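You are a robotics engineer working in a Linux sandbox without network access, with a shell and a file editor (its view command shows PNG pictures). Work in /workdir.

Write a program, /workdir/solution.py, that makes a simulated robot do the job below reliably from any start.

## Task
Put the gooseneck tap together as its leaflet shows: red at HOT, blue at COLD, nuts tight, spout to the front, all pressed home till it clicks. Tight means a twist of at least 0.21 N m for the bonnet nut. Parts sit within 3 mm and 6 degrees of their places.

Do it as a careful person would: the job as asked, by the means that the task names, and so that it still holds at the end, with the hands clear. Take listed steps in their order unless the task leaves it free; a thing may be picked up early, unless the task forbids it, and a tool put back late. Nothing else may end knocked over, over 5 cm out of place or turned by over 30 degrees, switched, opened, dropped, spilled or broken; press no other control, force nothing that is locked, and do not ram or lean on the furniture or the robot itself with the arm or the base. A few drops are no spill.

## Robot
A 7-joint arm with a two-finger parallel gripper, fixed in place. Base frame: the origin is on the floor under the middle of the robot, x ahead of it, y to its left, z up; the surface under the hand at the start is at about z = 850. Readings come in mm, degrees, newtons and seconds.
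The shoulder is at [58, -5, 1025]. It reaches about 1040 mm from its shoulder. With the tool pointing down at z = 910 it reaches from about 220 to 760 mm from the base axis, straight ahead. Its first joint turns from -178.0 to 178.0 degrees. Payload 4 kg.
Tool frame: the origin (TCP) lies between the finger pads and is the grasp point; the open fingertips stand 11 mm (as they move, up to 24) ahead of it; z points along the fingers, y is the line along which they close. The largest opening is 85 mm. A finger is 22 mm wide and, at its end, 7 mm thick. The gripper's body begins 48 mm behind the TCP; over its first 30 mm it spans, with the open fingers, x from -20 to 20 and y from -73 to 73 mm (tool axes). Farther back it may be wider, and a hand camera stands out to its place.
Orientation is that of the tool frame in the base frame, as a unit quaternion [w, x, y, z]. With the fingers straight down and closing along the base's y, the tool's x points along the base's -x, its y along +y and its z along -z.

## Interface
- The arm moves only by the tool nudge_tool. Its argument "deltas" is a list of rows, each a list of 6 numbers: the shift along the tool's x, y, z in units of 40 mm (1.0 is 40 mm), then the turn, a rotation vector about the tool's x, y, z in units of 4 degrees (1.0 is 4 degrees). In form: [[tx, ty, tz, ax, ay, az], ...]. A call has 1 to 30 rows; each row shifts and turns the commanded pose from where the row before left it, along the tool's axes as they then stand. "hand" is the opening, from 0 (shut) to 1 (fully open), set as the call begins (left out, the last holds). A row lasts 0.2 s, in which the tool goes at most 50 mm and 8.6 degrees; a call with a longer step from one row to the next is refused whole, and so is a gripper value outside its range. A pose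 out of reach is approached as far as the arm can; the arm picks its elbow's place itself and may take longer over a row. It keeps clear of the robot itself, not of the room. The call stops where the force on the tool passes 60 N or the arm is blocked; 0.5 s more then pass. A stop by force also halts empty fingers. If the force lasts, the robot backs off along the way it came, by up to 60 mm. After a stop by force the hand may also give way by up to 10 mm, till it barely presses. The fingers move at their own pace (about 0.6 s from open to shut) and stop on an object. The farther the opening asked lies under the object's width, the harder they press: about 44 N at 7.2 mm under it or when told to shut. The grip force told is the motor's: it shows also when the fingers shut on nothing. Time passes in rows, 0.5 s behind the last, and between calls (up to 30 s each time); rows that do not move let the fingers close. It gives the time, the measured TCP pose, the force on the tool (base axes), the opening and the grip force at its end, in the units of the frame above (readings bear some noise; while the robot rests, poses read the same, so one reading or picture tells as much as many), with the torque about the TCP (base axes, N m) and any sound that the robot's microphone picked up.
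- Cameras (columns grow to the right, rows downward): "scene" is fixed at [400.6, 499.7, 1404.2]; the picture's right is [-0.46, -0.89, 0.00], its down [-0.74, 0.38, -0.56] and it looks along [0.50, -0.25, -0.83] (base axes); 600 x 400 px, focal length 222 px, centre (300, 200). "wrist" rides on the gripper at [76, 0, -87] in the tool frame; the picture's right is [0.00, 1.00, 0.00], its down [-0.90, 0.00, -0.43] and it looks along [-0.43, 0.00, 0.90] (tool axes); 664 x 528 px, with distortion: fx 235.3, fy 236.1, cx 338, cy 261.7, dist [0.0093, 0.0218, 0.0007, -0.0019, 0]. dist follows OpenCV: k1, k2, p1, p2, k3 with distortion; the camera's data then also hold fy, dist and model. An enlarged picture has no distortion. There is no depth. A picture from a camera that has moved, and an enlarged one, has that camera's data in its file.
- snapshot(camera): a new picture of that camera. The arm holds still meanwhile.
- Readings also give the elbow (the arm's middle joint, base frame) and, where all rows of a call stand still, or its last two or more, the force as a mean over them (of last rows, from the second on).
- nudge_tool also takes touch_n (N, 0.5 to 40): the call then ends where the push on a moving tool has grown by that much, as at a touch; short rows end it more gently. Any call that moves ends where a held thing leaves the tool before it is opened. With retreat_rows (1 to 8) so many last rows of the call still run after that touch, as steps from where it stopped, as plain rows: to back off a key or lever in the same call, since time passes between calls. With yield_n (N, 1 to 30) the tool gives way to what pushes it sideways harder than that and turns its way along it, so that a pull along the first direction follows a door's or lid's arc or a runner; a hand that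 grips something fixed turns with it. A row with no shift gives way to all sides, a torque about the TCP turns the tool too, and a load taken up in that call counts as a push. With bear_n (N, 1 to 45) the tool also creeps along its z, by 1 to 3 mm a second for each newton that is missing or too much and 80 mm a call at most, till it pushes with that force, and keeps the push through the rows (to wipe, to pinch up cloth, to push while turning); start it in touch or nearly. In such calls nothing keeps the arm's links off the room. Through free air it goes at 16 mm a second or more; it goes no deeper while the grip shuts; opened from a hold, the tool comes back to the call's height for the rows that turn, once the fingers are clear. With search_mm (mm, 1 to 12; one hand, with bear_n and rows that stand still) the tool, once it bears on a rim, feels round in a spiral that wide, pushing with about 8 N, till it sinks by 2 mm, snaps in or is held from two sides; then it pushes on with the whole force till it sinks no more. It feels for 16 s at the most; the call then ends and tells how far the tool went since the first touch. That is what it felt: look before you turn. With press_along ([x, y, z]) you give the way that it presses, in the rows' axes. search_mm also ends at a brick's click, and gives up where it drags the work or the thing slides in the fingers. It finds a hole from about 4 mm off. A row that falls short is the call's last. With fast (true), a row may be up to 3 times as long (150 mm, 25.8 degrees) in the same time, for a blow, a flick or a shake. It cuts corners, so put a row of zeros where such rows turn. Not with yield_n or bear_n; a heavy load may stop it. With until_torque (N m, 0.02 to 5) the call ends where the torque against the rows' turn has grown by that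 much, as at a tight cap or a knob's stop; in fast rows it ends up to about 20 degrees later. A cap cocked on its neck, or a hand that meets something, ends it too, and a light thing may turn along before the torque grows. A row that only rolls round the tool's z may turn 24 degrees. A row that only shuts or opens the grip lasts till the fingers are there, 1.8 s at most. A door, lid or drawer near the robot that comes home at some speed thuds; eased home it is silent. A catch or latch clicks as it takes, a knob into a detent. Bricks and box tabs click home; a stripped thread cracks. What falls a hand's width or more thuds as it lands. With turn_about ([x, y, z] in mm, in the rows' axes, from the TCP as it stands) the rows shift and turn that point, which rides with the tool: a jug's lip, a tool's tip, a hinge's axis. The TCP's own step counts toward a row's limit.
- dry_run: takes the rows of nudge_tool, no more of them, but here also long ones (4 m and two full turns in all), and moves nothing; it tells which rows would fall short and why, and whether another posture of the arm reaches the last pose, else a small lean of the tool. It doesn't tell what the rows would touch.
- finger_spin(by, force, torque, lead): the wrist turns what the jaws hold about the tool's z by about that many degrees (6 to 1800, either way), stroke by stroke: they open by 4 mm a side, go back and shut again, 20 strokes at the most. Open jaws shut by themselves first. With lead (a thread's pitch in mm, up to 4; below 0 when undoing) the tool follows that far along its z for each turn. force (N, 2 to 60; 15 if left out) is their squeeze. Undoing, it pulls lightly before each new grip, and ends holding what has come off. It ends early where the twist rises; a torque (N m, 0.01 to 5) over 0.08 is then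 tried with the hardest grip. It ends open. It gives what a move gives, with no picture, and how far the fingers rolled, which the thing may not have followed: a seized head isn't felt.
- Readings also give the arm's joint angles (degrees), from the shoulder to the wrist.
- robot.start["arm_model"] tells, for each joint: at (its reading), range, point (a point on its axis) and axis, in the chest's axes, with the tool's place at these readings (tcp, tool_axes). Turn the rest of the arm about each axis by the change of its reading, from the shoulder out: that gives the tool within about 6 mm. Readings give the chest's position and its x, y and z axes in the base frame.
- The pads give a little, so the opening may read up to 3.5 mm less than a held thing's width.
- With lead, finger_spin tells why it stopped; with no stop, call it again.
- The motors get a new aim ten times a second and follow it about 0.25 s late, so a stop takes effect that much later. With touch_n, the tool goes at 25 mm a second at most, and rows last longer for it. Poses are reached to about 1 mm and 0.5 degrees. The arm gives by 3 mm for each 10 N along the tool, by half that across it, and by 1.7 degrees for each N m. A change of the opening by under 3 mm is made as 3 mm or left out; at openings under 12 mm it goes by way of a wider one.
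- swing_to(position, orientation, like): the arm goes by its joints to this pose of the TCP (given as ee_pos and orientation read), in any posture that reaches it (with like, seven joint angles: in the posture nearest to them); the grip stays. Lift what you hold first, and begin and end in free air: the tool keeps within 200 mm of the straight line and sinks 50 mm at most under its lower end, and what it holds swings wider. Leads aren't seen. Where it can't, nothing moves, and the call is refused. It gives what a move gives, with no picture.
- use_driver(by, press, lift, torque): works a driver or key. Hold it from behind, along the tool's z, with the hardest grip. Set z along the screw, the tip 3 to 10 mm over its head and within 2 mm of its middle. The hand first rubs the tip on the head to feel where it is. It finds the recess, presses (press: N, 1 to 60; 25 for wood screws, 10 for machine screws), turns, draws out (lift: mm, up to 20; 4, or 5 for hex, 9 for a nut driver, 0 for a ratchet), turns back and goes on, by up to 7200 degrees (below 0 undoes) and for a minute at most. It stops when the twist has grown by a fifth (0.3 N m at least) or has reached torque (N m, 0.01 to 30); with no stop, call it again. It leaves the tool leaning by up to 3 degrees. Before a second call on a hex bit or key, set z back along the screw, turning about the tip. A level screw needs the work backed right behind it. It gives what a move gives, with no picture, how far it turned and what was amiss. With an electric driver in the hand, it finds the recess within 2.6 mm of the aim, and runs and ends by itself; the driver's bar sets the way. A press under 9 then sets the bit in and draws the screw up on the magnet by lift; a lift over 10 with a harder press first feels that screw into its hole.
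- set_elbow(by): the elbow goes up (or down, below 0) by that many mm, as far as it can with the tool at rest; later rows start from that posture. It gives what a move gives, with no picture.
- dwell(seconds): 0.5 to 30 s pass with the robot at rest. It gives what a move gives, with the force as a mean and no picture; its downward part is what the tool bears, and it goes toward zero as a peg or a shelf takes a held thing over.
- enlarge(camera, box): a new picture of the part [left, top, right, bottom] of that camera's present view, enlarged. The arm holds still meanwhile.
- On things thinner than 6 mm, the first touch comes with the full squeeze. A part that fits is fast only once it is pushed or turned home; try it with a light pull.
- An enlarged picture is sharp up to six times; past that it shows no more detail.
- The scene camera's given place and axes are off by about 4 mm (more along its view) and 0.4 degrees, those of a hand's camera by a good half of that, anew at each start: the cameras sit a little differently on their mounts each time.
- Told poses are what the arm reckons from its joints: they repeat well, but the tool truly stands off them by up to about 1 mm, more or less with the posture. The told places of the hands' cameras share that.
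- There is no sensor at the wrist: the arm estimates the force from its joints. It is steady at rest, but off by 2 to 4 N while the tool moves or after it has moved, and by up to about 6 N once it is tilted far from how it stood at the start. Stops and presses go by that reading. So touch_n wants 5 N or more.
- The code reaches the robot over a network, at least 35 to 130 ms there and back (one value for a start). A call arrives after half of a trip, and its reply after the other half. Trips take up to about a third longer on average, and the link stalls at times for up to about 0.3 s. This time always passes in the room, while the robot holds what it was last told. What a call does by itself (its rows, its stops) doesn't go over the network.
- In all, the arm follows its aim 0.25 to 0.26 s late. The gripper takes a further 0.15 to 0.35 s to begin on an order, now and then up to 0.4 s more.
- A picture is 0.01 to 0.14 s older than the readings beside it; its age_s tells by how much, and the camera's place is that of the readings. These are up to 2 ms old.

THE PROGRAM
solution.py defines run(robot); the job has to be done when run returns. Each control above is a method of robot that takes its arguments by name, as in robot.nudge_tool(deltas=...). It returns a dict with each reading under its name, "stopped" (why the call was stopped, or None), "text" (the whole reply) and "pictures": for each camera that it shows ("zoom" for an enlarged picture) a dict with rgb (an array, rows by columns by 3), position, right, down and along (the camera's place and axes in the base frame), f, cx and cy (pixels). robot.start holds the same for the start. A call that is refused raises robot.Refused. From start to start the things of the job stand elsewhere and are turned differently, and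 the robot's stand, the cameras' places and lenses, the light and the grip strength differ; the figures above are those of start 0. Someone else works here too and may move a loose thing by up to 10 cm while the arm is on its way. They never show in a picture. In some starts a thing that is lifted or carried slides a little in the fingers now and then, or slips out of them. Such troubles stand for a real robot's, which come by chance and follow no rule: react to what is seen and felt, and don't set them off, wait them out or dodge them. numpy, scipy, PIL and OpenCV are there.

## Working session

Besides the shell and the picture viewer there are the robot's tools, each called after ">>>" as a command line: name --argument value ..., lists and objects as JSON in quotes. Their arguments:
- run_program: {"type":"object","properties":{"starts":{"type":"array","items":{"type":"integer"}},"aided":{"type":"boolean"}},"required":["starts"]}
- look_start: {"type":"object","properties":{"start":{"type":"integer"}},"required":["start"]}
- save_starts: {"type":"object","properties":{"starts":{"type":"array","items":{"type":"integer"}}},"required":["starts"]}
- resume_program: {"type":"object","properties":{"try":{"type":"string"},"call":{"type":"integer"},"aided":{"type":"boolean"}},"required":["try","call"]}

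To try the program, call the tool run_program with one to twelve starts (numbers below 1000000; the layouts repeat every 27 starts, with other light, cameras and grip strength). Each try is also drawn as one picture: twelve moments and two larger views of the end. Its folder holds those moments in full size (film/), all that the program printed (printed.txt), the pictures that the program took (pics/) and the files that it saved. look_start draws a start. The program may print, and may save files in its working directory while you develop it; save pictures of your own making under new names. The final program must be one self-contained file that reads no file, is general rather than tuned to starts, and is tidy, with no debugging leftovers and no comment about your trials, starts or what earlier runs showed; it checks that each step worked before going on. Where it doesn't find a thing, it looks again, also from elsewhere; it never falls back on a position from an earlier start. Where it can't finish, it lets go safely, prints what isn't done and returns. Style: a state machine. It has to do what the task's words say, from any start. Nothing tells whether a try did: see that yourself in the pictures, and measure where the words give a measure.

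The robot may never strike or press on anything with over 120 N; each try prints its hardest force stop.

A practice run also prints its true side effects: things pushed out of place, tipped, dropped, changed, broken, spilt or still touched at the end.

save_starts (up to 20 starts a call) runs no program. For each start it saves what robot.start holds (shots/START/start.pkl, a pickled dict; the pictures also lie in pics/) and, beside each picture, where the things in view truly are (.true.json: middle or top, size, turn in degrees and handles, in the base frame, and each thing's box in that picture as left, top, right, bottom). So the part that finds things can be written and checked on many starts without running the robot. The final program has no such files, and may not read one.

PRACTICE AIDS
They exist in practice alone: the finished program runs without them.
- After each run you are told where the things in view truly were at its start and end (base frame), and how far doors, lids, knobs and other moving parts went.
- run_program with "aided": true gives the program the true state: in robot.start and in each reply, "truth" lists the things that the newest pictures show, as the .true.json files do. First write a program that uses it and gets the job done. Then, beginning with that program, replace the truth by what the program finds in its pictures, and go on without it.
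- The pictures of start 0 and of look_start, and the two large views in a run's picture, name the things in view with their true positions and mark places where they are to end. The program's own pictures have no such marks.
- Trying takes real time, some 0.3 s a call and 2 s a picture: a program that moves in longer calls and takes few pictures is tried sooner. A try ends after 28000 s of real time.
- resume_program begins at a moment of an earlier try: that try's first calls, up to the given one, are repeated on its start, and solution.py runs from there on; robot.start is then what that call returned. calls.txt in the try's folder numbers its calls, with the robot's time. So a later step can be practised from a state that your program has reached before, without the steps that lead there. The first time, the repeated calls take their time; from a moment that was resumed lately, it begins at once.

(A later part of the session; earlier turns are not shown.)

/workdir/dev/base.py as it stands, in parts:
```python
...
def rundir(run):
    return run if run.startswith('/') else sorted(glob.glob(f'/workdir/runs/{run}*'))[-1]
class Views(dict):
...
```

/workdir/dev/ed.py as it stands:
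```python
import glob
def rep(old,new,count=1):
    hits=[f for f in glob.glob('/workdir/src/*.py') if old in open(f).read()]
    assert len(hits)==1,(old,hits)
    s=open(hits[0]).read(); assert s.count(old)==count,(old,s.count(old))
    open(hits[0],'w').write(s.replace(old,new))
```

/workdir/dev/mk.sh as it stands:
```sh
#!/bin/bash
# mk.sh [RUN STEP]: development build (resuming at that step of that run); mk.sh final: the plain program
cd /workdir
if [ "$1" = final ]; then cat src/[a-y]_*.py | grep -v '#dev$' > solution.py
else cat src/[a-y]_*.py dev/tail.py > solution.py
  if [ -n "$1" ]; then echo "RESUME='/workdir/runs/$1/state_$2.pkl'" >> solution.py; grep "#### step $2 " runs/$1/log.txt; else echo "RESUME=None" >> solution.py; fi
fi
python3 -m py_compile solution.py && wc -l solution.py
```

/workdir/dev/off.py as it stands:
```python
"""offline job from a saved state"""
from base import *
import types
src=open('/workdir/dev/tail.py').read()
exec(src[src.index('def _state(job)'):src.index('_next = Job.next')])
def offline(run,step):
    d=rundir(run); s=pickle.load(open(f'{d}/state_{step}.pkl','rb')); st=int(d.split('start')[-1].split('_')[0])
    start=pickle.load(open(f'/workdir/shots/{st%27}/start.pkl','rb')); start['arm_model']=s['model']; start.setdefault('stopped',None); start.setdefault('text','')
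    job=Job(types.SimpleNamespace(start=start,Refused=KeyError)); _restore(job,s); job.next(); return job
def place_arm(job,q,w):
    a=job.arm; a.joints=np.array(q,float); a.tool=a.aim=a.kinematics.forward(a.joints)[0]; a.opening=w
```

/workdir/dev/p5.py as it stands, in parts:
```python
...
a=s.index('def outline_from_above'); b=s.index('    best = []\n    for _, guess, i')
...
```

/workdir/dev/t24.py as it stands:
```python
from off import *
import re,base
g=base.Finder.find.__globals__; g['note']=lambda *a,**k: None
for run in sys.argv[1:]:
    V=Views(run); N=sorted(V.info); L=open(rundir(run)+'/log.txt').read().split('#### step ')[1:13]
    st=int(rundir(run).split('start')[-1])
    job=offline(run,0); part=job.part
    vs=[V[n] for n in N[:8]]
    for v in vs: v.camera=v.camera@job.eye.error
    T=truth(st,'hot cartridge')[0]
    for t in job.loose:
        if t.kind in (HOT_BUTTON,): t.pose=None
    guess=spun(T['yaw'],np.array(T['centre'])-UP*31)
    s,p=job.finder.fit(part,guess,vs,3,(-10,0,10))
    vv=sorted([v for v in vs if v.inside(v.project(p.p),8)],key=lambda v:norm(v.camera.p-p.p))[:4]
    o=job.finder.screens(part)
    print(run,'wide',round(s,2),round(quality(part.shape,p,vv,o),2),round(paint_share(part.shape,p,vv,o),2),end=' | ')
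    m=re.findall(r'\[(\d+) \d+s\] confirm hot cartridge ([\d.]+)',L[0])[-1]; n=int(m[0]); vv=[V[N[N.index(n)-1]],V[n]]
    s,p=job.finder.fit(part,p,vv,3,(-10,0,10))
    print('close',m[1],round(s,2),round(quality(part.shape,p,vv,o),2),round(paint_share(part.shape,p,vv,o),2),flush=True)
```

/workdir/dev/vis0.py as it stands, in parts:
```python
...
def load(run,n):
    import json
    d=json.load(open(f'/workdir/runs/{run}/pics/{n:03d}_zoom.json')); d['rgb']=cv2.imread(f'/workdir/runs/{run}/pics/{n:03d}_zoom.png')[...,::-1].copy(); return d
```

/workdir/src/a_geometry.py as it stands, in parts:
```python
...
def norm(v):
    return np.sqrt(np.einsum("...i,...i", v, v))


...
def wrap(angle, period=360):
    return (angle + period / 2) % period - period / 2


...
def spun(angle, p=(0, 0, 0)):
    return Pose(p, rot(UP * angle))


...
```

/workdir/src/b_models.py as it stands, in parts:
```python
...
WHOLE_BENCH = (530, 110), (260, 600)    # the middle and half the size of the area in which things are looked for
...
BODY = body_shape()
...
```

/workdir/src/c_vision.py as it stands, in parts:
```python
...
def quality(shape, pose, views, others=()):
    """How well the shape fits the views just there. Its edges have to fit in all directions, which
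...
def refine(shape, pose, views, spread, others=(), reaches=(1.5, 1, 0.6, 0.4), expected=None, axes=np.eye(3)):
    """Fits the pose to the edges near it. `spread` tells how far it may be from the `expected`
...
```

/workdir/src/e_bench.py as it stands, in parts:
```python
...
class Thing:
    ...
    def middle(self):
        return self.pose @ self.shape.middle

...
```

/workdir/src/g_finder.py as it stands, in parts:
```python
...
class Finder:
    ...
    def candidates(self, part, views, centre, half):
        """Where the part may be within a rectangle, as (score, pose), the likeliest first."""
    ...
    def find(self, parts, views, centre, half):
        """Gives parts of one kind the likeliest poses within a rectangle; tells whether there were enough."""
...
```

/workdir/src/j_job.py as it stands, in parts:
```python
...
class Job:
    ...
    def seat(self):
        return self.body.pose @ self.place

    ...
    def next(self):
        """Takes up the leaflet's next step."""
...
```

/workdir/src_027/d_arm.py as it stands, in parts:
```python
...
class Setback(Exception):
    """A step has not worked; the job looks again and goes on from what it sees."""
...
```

View /workdir/dev/m1.png

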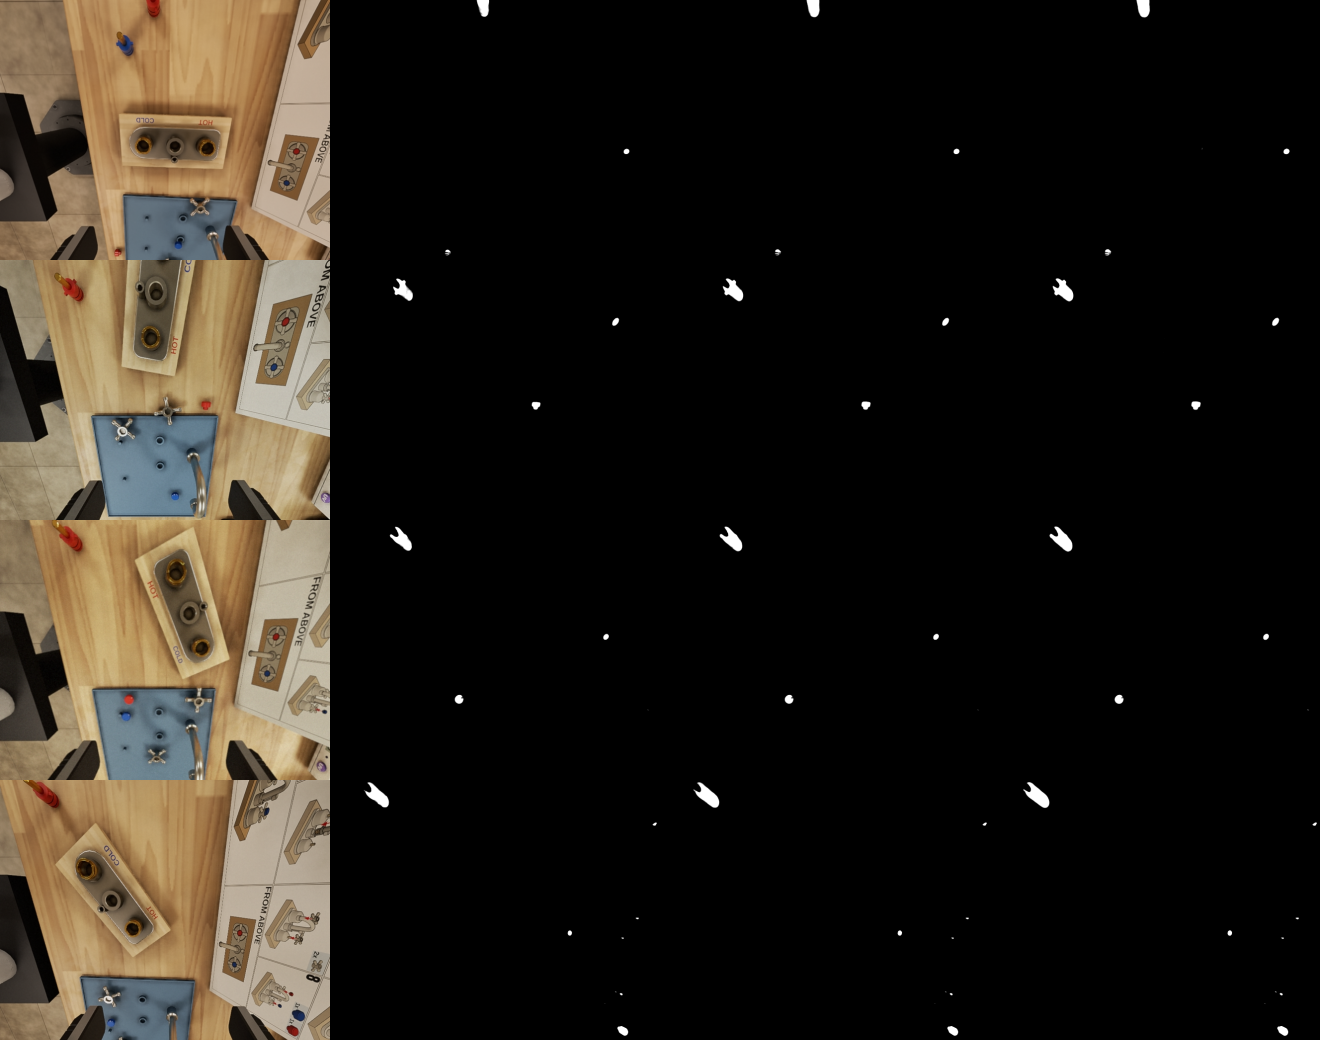

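```bash
cd /workdir/dev; cat > p7.py <<'EOF'
from ed import rep
rep('(r - g - 0.65 - np.maximum(g - b - 0.3, 0)) / 0.3','(r - g - 0.6 - np.maximum(g - b - 0.55, 0)) / 0.3')
EOF
python p7.py; python t24.py 028_start47 028_start63 028_start62 028_start64 027_start41 028_start54; cat > sv3.py <<'EOF'
from off import *
import base
g=base.Finder.find.__globals__; last=[]
g['note']=lambda *a,**k: last.append([round(float(s),2) for s,_,_ in a[2]]) if a[0]=='find' else None
for run in sys.argv[1:]:
    d=rundir(run); st=int(d.split('start')[-1])
    V=Views(run); job=offline(run,0); vs=[V[n] for n in sorted(V.info)[:8]]
    things=job.trays+job.loose; print(run,end=' '); t0=time.time()
    old={t:t.pose for t in things+[job.body]}
    for t in things+[job.body]: t.pose=None
    job.finder.find([job.body],vs,*WHOLE_BENCH)
    b=job.body.pose; print('body',last[-1][:2],b and (round(norm(b.p-old[job.body].p)),round(wrap(b.yaw-old[job.body].yaw))),end=' ')
    job.body.pose=old[job.body]
    for v in vs: v.camera=v.camera@job.eye.error
    for kind in sorted({t.kind for t in things},key=lambda k:(-k.shape.radius,k.name)):
        P=[t for t in things if t.kind is kind]; job.finder.find(P,vs,*WHOLE_BENCH)
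        O=[old[t]@kind.shape.middle for t in P if old[t] is not None]
        bad=[(None if p.pose is None else p.middle.round().tolist()) for p in P if p.pose is None or min([norm(p.middle-o) for o in O],default=99)>5]
        print(kind.name[:2]+kind.name.split()[-1][:2],last[-1][len(P)-1:len(P)+1],*(['DIFF',bad,np.round(O).tolist()] if bad else []),end=' ')
    print(round(time.time()-t0),'s',flush=True)
EOF
R=($(cd ../runs; for d in 028_* 027_*; do [ -f $d/state_1.pkl ] && echo $d; done)); echo ${#R[@]}
(python sv3.py ${R[@]:0:11} > o1.txt 2>&1 &) ; (python sv3.py ${R[@]:11} > o2.txt 2>&1 &); sleep 480; cat o1.txt o2.txt | sed 's/, /,/g'
```

```text
028_start47 wide 0.53 0.54 0.98 | close 0.33 0.7 0.7 1.18
028_start63 wide 0.56 0.56 1.02 | close 0.37 0.78 0.78 1.2
028_start62 wide 0.53 0.53 1.12 | close 0.44 0.73 0.73 1.31
028_start64 wide 0.56 0.63 0.89 | close 0.57 0.75 0.75 1.27
027_start41 wide 0.55 0.55 1.04 | close 0.36 0.72 0.72 1.14
028_start54 wide 0.62 0.62 1.15 | close 0.74 0.74 0.74 1.26
21
028_start46 body [0.67,0.63] (4,0) patr [0.86,0.48] trtr [0.69,0.39] spsp [0.72,0.72] puro [0.5] beco [0.71,0.26] coca [0.58,0.32] hoca [0.56,0.31] crha [0.49,0.24] bonu [0.86,0.38] cobu [0.75,0.64] hobu [0.79,0.73] 131 s
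028_start47 body [0.7,0.64] (2,0) patr [0.83,0.5] trtr [0.69,0.43] spsp [0.6,0.6] puro [0.61] beco [0.7,0.36] coca [0.56,0.06] hoca [0.47,0.19] crha [0.56,0.21] bonu [0.83,0.5] cobu [0.44,0.37] hobu [0.49,0.38] 136 s
028_start49 body [0.57,0.54] (2,0) patr [0.84,0.48] trtr [0.73,0.44] spsp [0.76,0.76] puro [0.67] beco [0.69,0.31] coca [0.57,0.24] hoca [0.55,0.36] crha [0.54,0.25] bonu [0.85,0.36] cobu [0.66,0.64] hobu [0.82,0.7] 144 s
028_start64 body [0.6,0.55] (1,0) patr [0.84,0.45] trtr [0.57,0.34] spsp [0.63,0.63] puro [0.62] beco [0.73,0.29] coca [0.59,0.24] hoca [0.54,0.33] DIFF [[519.0,107.0,881.0]] [[589.0,-78.0,885.0]] crha [0.55,0.27] bonu [0.84,0.6] cobu [0.62,0.55] hobu [0.83,0.72] DIFF [[589.0,-78.0,863.0]] [[519.0,107.0,859.0]] 130 s
027_start41 body [0.62,0.58] (3,0) patr [0.84,0.45] trtr [0.56,0.36] spsp [0.6,0.6] puro [0.67] beco [0.69,0.27] coca [0.56,0.34] hoca [0.49,0.2] crha [0.51,0.11] bonu [0.85,0.7] cobu [0.74,0.63] hobu [0.65,0.57] 139 s
027_start45 body [0.62,0.58] (4,0) patr [0.82,0.47] trtr [0.7,0.42] spsp [0.65,0.65] puro [0.68] beco [0.69,0.27] coca [0.65,0.57] hoca [0.68,0.25] crha [0.54,0.2] bonu [0.85,0.39] cobu [0.79,0.74] hobu [0.73,0.67] 138 s
```

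```bash
cd /workdir/dev; cat > p8.py <<'EOF'
from ed import rep
rep('''    def seat(self):
        return self.body.pose @ self.place
''','''    def seat(self):
        if self.body.pose is None:
            raise Setback("the tap body is not to be found")
        return self.body.pose @ self.place

    @property
    def at_seat(self):
        """Whether the part of this step is known to be on or in its seat."""
        if self.body.pose is None or self.part.pose is None:
            return False
        offset = self.part.pose.p - self.seat.p
        return norm(offset[:2]) < 10 and offset[2] > -10
''')
rep('''    def at_seat(self):
        offset = self.part.pose.p - self.seat.p
        return norm(offset[:2]) < 10 and offset[2] > -10

''','')
rep('self.at_seat()','self.at_seat',4)
EOF
python p8.py; cd ..; dev/mk.sh; sleep 500; cat dev/o1.txt dev/o2.txt | sed 's/, /,/g' | grep -vE "start(46|47|49|64|41|45) "
```

```text
2060 solution.py
028_start54 body [0.62,0.57] (2,0) patr [0.85,0.5] trtr [0.71,0.47] spsp [0.6,0.6] puro [0.66] beco [0.73,0.31] coca [0.6,0.25] hoca [0.62,0.22] crha [0.4,0.16] bonu [0.87,0.34] cobu [0.6,0.53] hobu [0.57,0.54] 140 s
028_start55 body [0.64,0.6] (5,0) patr [0.74,0.39] trtr [0.52,0.35] spsp [0.59,0.41] puro [0.65] beco [0.7,0.26] coca [0.58,0.32] hoca [0.53,0.24] crha [0.51,0.28] bonu [0.83,0.68] cobu [0.71,0.62] hobu [0.67,0.67] 142 s
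028_start56 body [0.58,0.55] (3,-1) patr [0.84,0.5] trtr [0.62,0.4] spsp [0.7,0.7] puro [0.63] beco [0.73,0.29] coca [0.64,0.29] hoca [0.55,0.16] crha [0.59,0.19] bonu [0.85,0.35] cobu [0.68,0.61] hobu [0.45,0.45] 132 s
028_start58 body [0.57,0.54] (1,0) patr [0.82,0.46] trtr [0.67,0.43] spsp [0.56,0.56] puro [0.58] beco [0.66,0.29] coca [0.52,0.31] hoca [0.48,0.23] crha [0.38,0.38] bonu [0.84,0.33] cobu [0.68,0.59] hobu [0.83,0.7] 137 s
027_start48 body [0.66,0.61] (4,0) patr [0.87,0.47] trtr [0.68,0.45] spsp [0.65,0.65] puro [0.62] beco [0.71,0.34] coca [0.59,0.56] hoca [0.58,0.28] crha [0.52,0.23] bonu [0.87,0.58] cobu [0.73,0.6] hobu [0.77,0.65] 141 s
027_start50 body [0.66,0.61] (2,0) patr [0.85,0.49] trtr [0.6,0.38] spsp [0.71,0.71] puro [0.61] beco [0.7,0.33] coca [0.56,0.34] hoca [0.59,0.38] crha [0.57,0.28] bonu [0.87,0.48] cobu [0.63,0.6] hobu [0.85,0.72] 141 s
027_start51 body [0.69,0.64] (3,0) patr [0.85,0.48] trtr [0.52,0.38] spsp [0.64,0.63] puro [0.73] beco [0.72,0.31] coca [0.6,0.31] hoca [0.54,0.3] crha [0.47,0.24] bonu [0.86,0.32] cobu [0.75,0.63] hobu [0.81,0.71] 134 s
027_start52 body [0.61,0.57] (5,0) patr [0.79,0.45] trtr [0.68,0.43] spsp [0.78,0.78] puro [0.6] beco [0.66,0.28] coca [0.49,0.31] hoca [0.51,0.37] crha [0.59,0.25] bonu [0.85,0.57] cobu [0.74,0.63] hobu [0.53,0.51] 148 s
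```

```bash
cd /workdir/dev; cat > t27.py <<'EOF'
from off import *
for d in sorted(glob.glob('/workdir/runs/02[78]_*/state_1.pkl')):
    d=d.rsplit('/',1)[0]; V=Views(d); job=offline(d,0); N=[n for n in sorted(V.info) if V.info[n][0]['radius']==75][:6]
    vs=[V[n] for n in N]
    for v in vs: v.camera=v.camera@job.eye.error
    p=job.body.pose; f=refine(BODY,p@spun(180),vs,(1,1,.1,.02,.02,1))
    print(d[-2:],round(quality(BODY,p,vs),2),round(quality(BODY,f,vs),2),end=' | ',flush=True)
EOF
python t27.py; sleep 300; cat o1.txt o2.txt | sed 's/, /,/g' | grep -vE "start(46|47|49|64|41|45|54|55|56|58|48|50|51|52) "
```

```text
41 0.74 0.67 | 45 0.69 0.62 | 48 0.74 0.66 | 50 0.76 0.69 | 51 0.73 0.67 | 52 0.73 0.65 | 53 0.73 0.66 | 57 0.7 0.63 | 61 0.73 0.66 | 46 0.72 0.64 | 47 0.71 0.64 | 49 0.75 0.68 | 54 0.75 0.69 | 55 0.74 0.66 | 56 0.72 0.65 | 58 0.72 0.65 | 59 0.75 0.69 | 60 0.73 0.66 | 62 0.72 0.65 | 63 0.71 0.65 | 64 0.75 0.68 | 028_start59 body [0.65,0.6] (1,1) patr [0.84,0.52] trtr [0.68,0.43] spsp [0.79,0.77] puro [0.72] beco [0.75,0.3] coca [0.55,0.36] hoca [0.58,0.34] crha [0.44,0.22] bonu [0.86,0.69] cobu [0.51,0.41] hobu [0.84,0.72] 150 s
028_start60 body [0.59,0.55] (3,0) patr [0.82,0.45] trtr [0.55,0.34] spsp [0.58,0.38] puro [0.63] beco [0.7,0.31] coca [0.62,0.36] hoca [0.52,0.26] crha [0.48,0.15] bonu [0.85,0.67] cobu [0.68,0.62] hobu [0.6,0.59] 133 s
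028_start62 body [0.69,0.65] (3,0) patr [0.86,0.44] trtr [0.6,0.38] spsp [0.58,0.58] puro [0.0] DIFF [None] [] beco [0.72,0.34] coca [0.61,0.6] hoca [0.5,0.23] crha [0.59,0.22] bonu [0.85,0.58] cobu [0.71,0.6] hobu [0.8,0.7] 136 s
027_start53 body [0.67,0.62] (4,0) patr [0.87,0.45] trtr [0.65,0.44] spsp [0.6,0.34] puro [0.67] beco [0.77,0.3] coca [0.56,0.29] hoca [0.65,0.17] crha [0.54,0.2] bonu [0.86,0.52] cobu [0.68,0.55] hobu [0.31,0.25] 141 s
027_start57 body [0.49,0.46] (2,0) patr [0.83,0.43] trtr [0.52,0.32] spsp [0.6,0.6] puro [0.57] beco [0.68,0.3] coca [0.57,0.17] hoca [0.56,0.22] crha [0.5,0.25] bonu [0.85,0.47] cobu [0.54,0.53] hobu [0.75,0.71] 131 s
027_start61 body [0.67,0.59] (3,0) patr [0.85,0.49] trtr [0.71,0.43] spsp [0.76,0.76] puro [0.74] beco [0.76,0.3] coca [0.6,0.24] hoca [0.55,0.1] crha [0.42,0.16] bonu [0.87,0.53] cobu [0.74,0.72] hobu [0.66,0.66] 139 s
```

```bash
cd /workdir/dev; cat > p9.py <<'EOF'
from ed import rep
rep('''        self.bench.table = body.pose.p[2]
''','''        self.bench.table = body.pose.p[2]
        body.pose = max((body.pose, body.pose @ spun(180)), key=lambda pose: quality(BODY, pose, views))
''')
rep('''        """Finds how the camera sits on its mount, from views of the tap body at several turns of the hand.
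        Gives the body's fit in the worst of these views."""''','''        """Finds how the camera sits on its mount and just how the tap body stands, from views of it at several turns
        of the hand. Gives the body's fit in the worst of these views."""''')
EOF
python p9.py; cd ..; dev/mk.sh; cp -r src src_030; pgrep -fa sv3; cd dev; cat > t28.py <<'EOF'
from off import *
import base
g=base.Finder.find.__globals__; g['note']=lambda *a,**k: None
cases=pickle.load(open('cases.pkl','rb'))
for run,step,name,r,ns,T,tilt,_ in cases[int(sys.argv[1])::2]:
    if run<'025' or (name=='pull rod' and tilt<20): continue
    V=Views(run); job=offline(run,step); part=job.part; part.upright=False; vs=[V[n] for n in ns]
    area=WHOLE_BENCH if r==205 else (vs[0].point[:2],(135,135)); t=time.time()
    found=job.finder.candidates(part,vs,*area)
    d=[norm((p@part.shape.middle-T)[:2]) for s,p in found]
    k=next((i for i,x in enumerate(d) if x<9),None)
    print(run,name,r,tilt,'rank',k,k is not None and round(found[k][0],2),'false',next((round(s,2) for (s,p),x in zip(found,d) if x>20),None),round(time.time()-t),flush=True)
EOF
(timeout 560 python t28.py 0 > o1.txt 2>&1 &); timeout 560 python t28.py 1 > o2.txt 2>&1; sleep 15; cat o1.txt o2.txt
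```

```text
2061 solution.py
025_start37 cold cartridge 130 90.0 rank 0 0.57 false 0.21 8
025_start42 cross handle 130 180.0 rank None False false 0.3 15
027_start52 bonnet nut 130 0.0 rank 0 0.88 false 0.0 7
027_start53 spout 130 94.1 rank None False false 0.19 22
027_start53 cross handle 130 0.0 rank None False false 0.28 14
028_start55 bell cover 130 0.0 rank 0 0.7 false 0.25 15
028_start64 hot cartridge 130 0.1 rank None False false 0.35 8
028_start64 hot button 130 0.0 rank None False false 0.04 4
028_start60 bell cover 205 93 rank 0 0.51 false 0.38 56
028_start60 bell cover 205 93 rank 0 0.54 false 0.47 57
028_start60 bell cover 205 93 rank 0 0.53 false 0.28 53
028_start63 body [0.54, 0.51] (5, 0) patr [0.81, 0.45] trtr [0.68, 0.44] spsp [0.66, 0.66] puro [0.61] beco [0.71, 0.25] coca [0.45, 0.45] hoca [0.51, 0.31] crha [0.57, 0.29] bonu [0.85, 0.53] cobu [0.77, 0.73] hobu [0.79, 0.72] 204 s
025_start36 bell cover 130 1.4 rank 0 0.75 false 0.1 15
025_start39 cold button 205 0.0 rank 0 0.75 false 0.08 15
025_start42 cross handle 205 180.0 rank 0 0.44 false 0.32 81
027_start53 bell cover 130 0.1 rank 0 0.71 false 0.21 16
027_start53 spout 205 94.1 rank 0 0.46 false 0.42 77
028_start54 hot button 130 163.5 rank 0 0.73 false None 3
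028_start59 hot button 130 90.0 rank 0 0.8 false 0.05 2
028_start62 cold button 130 90.0 rank 0 0.54 false None 2
028_start64 hot cartridge 205 0.1 rank 0 0.58 false 0.4 15
028_start64 hot button 205 0.0 rank 0 0.85 false -0.16 12
028_start60 bell cover 130 93 rank None False false 0.28 10
028_start60 bell cover 205 93 rank 0 0.48 false 0.35 48
```

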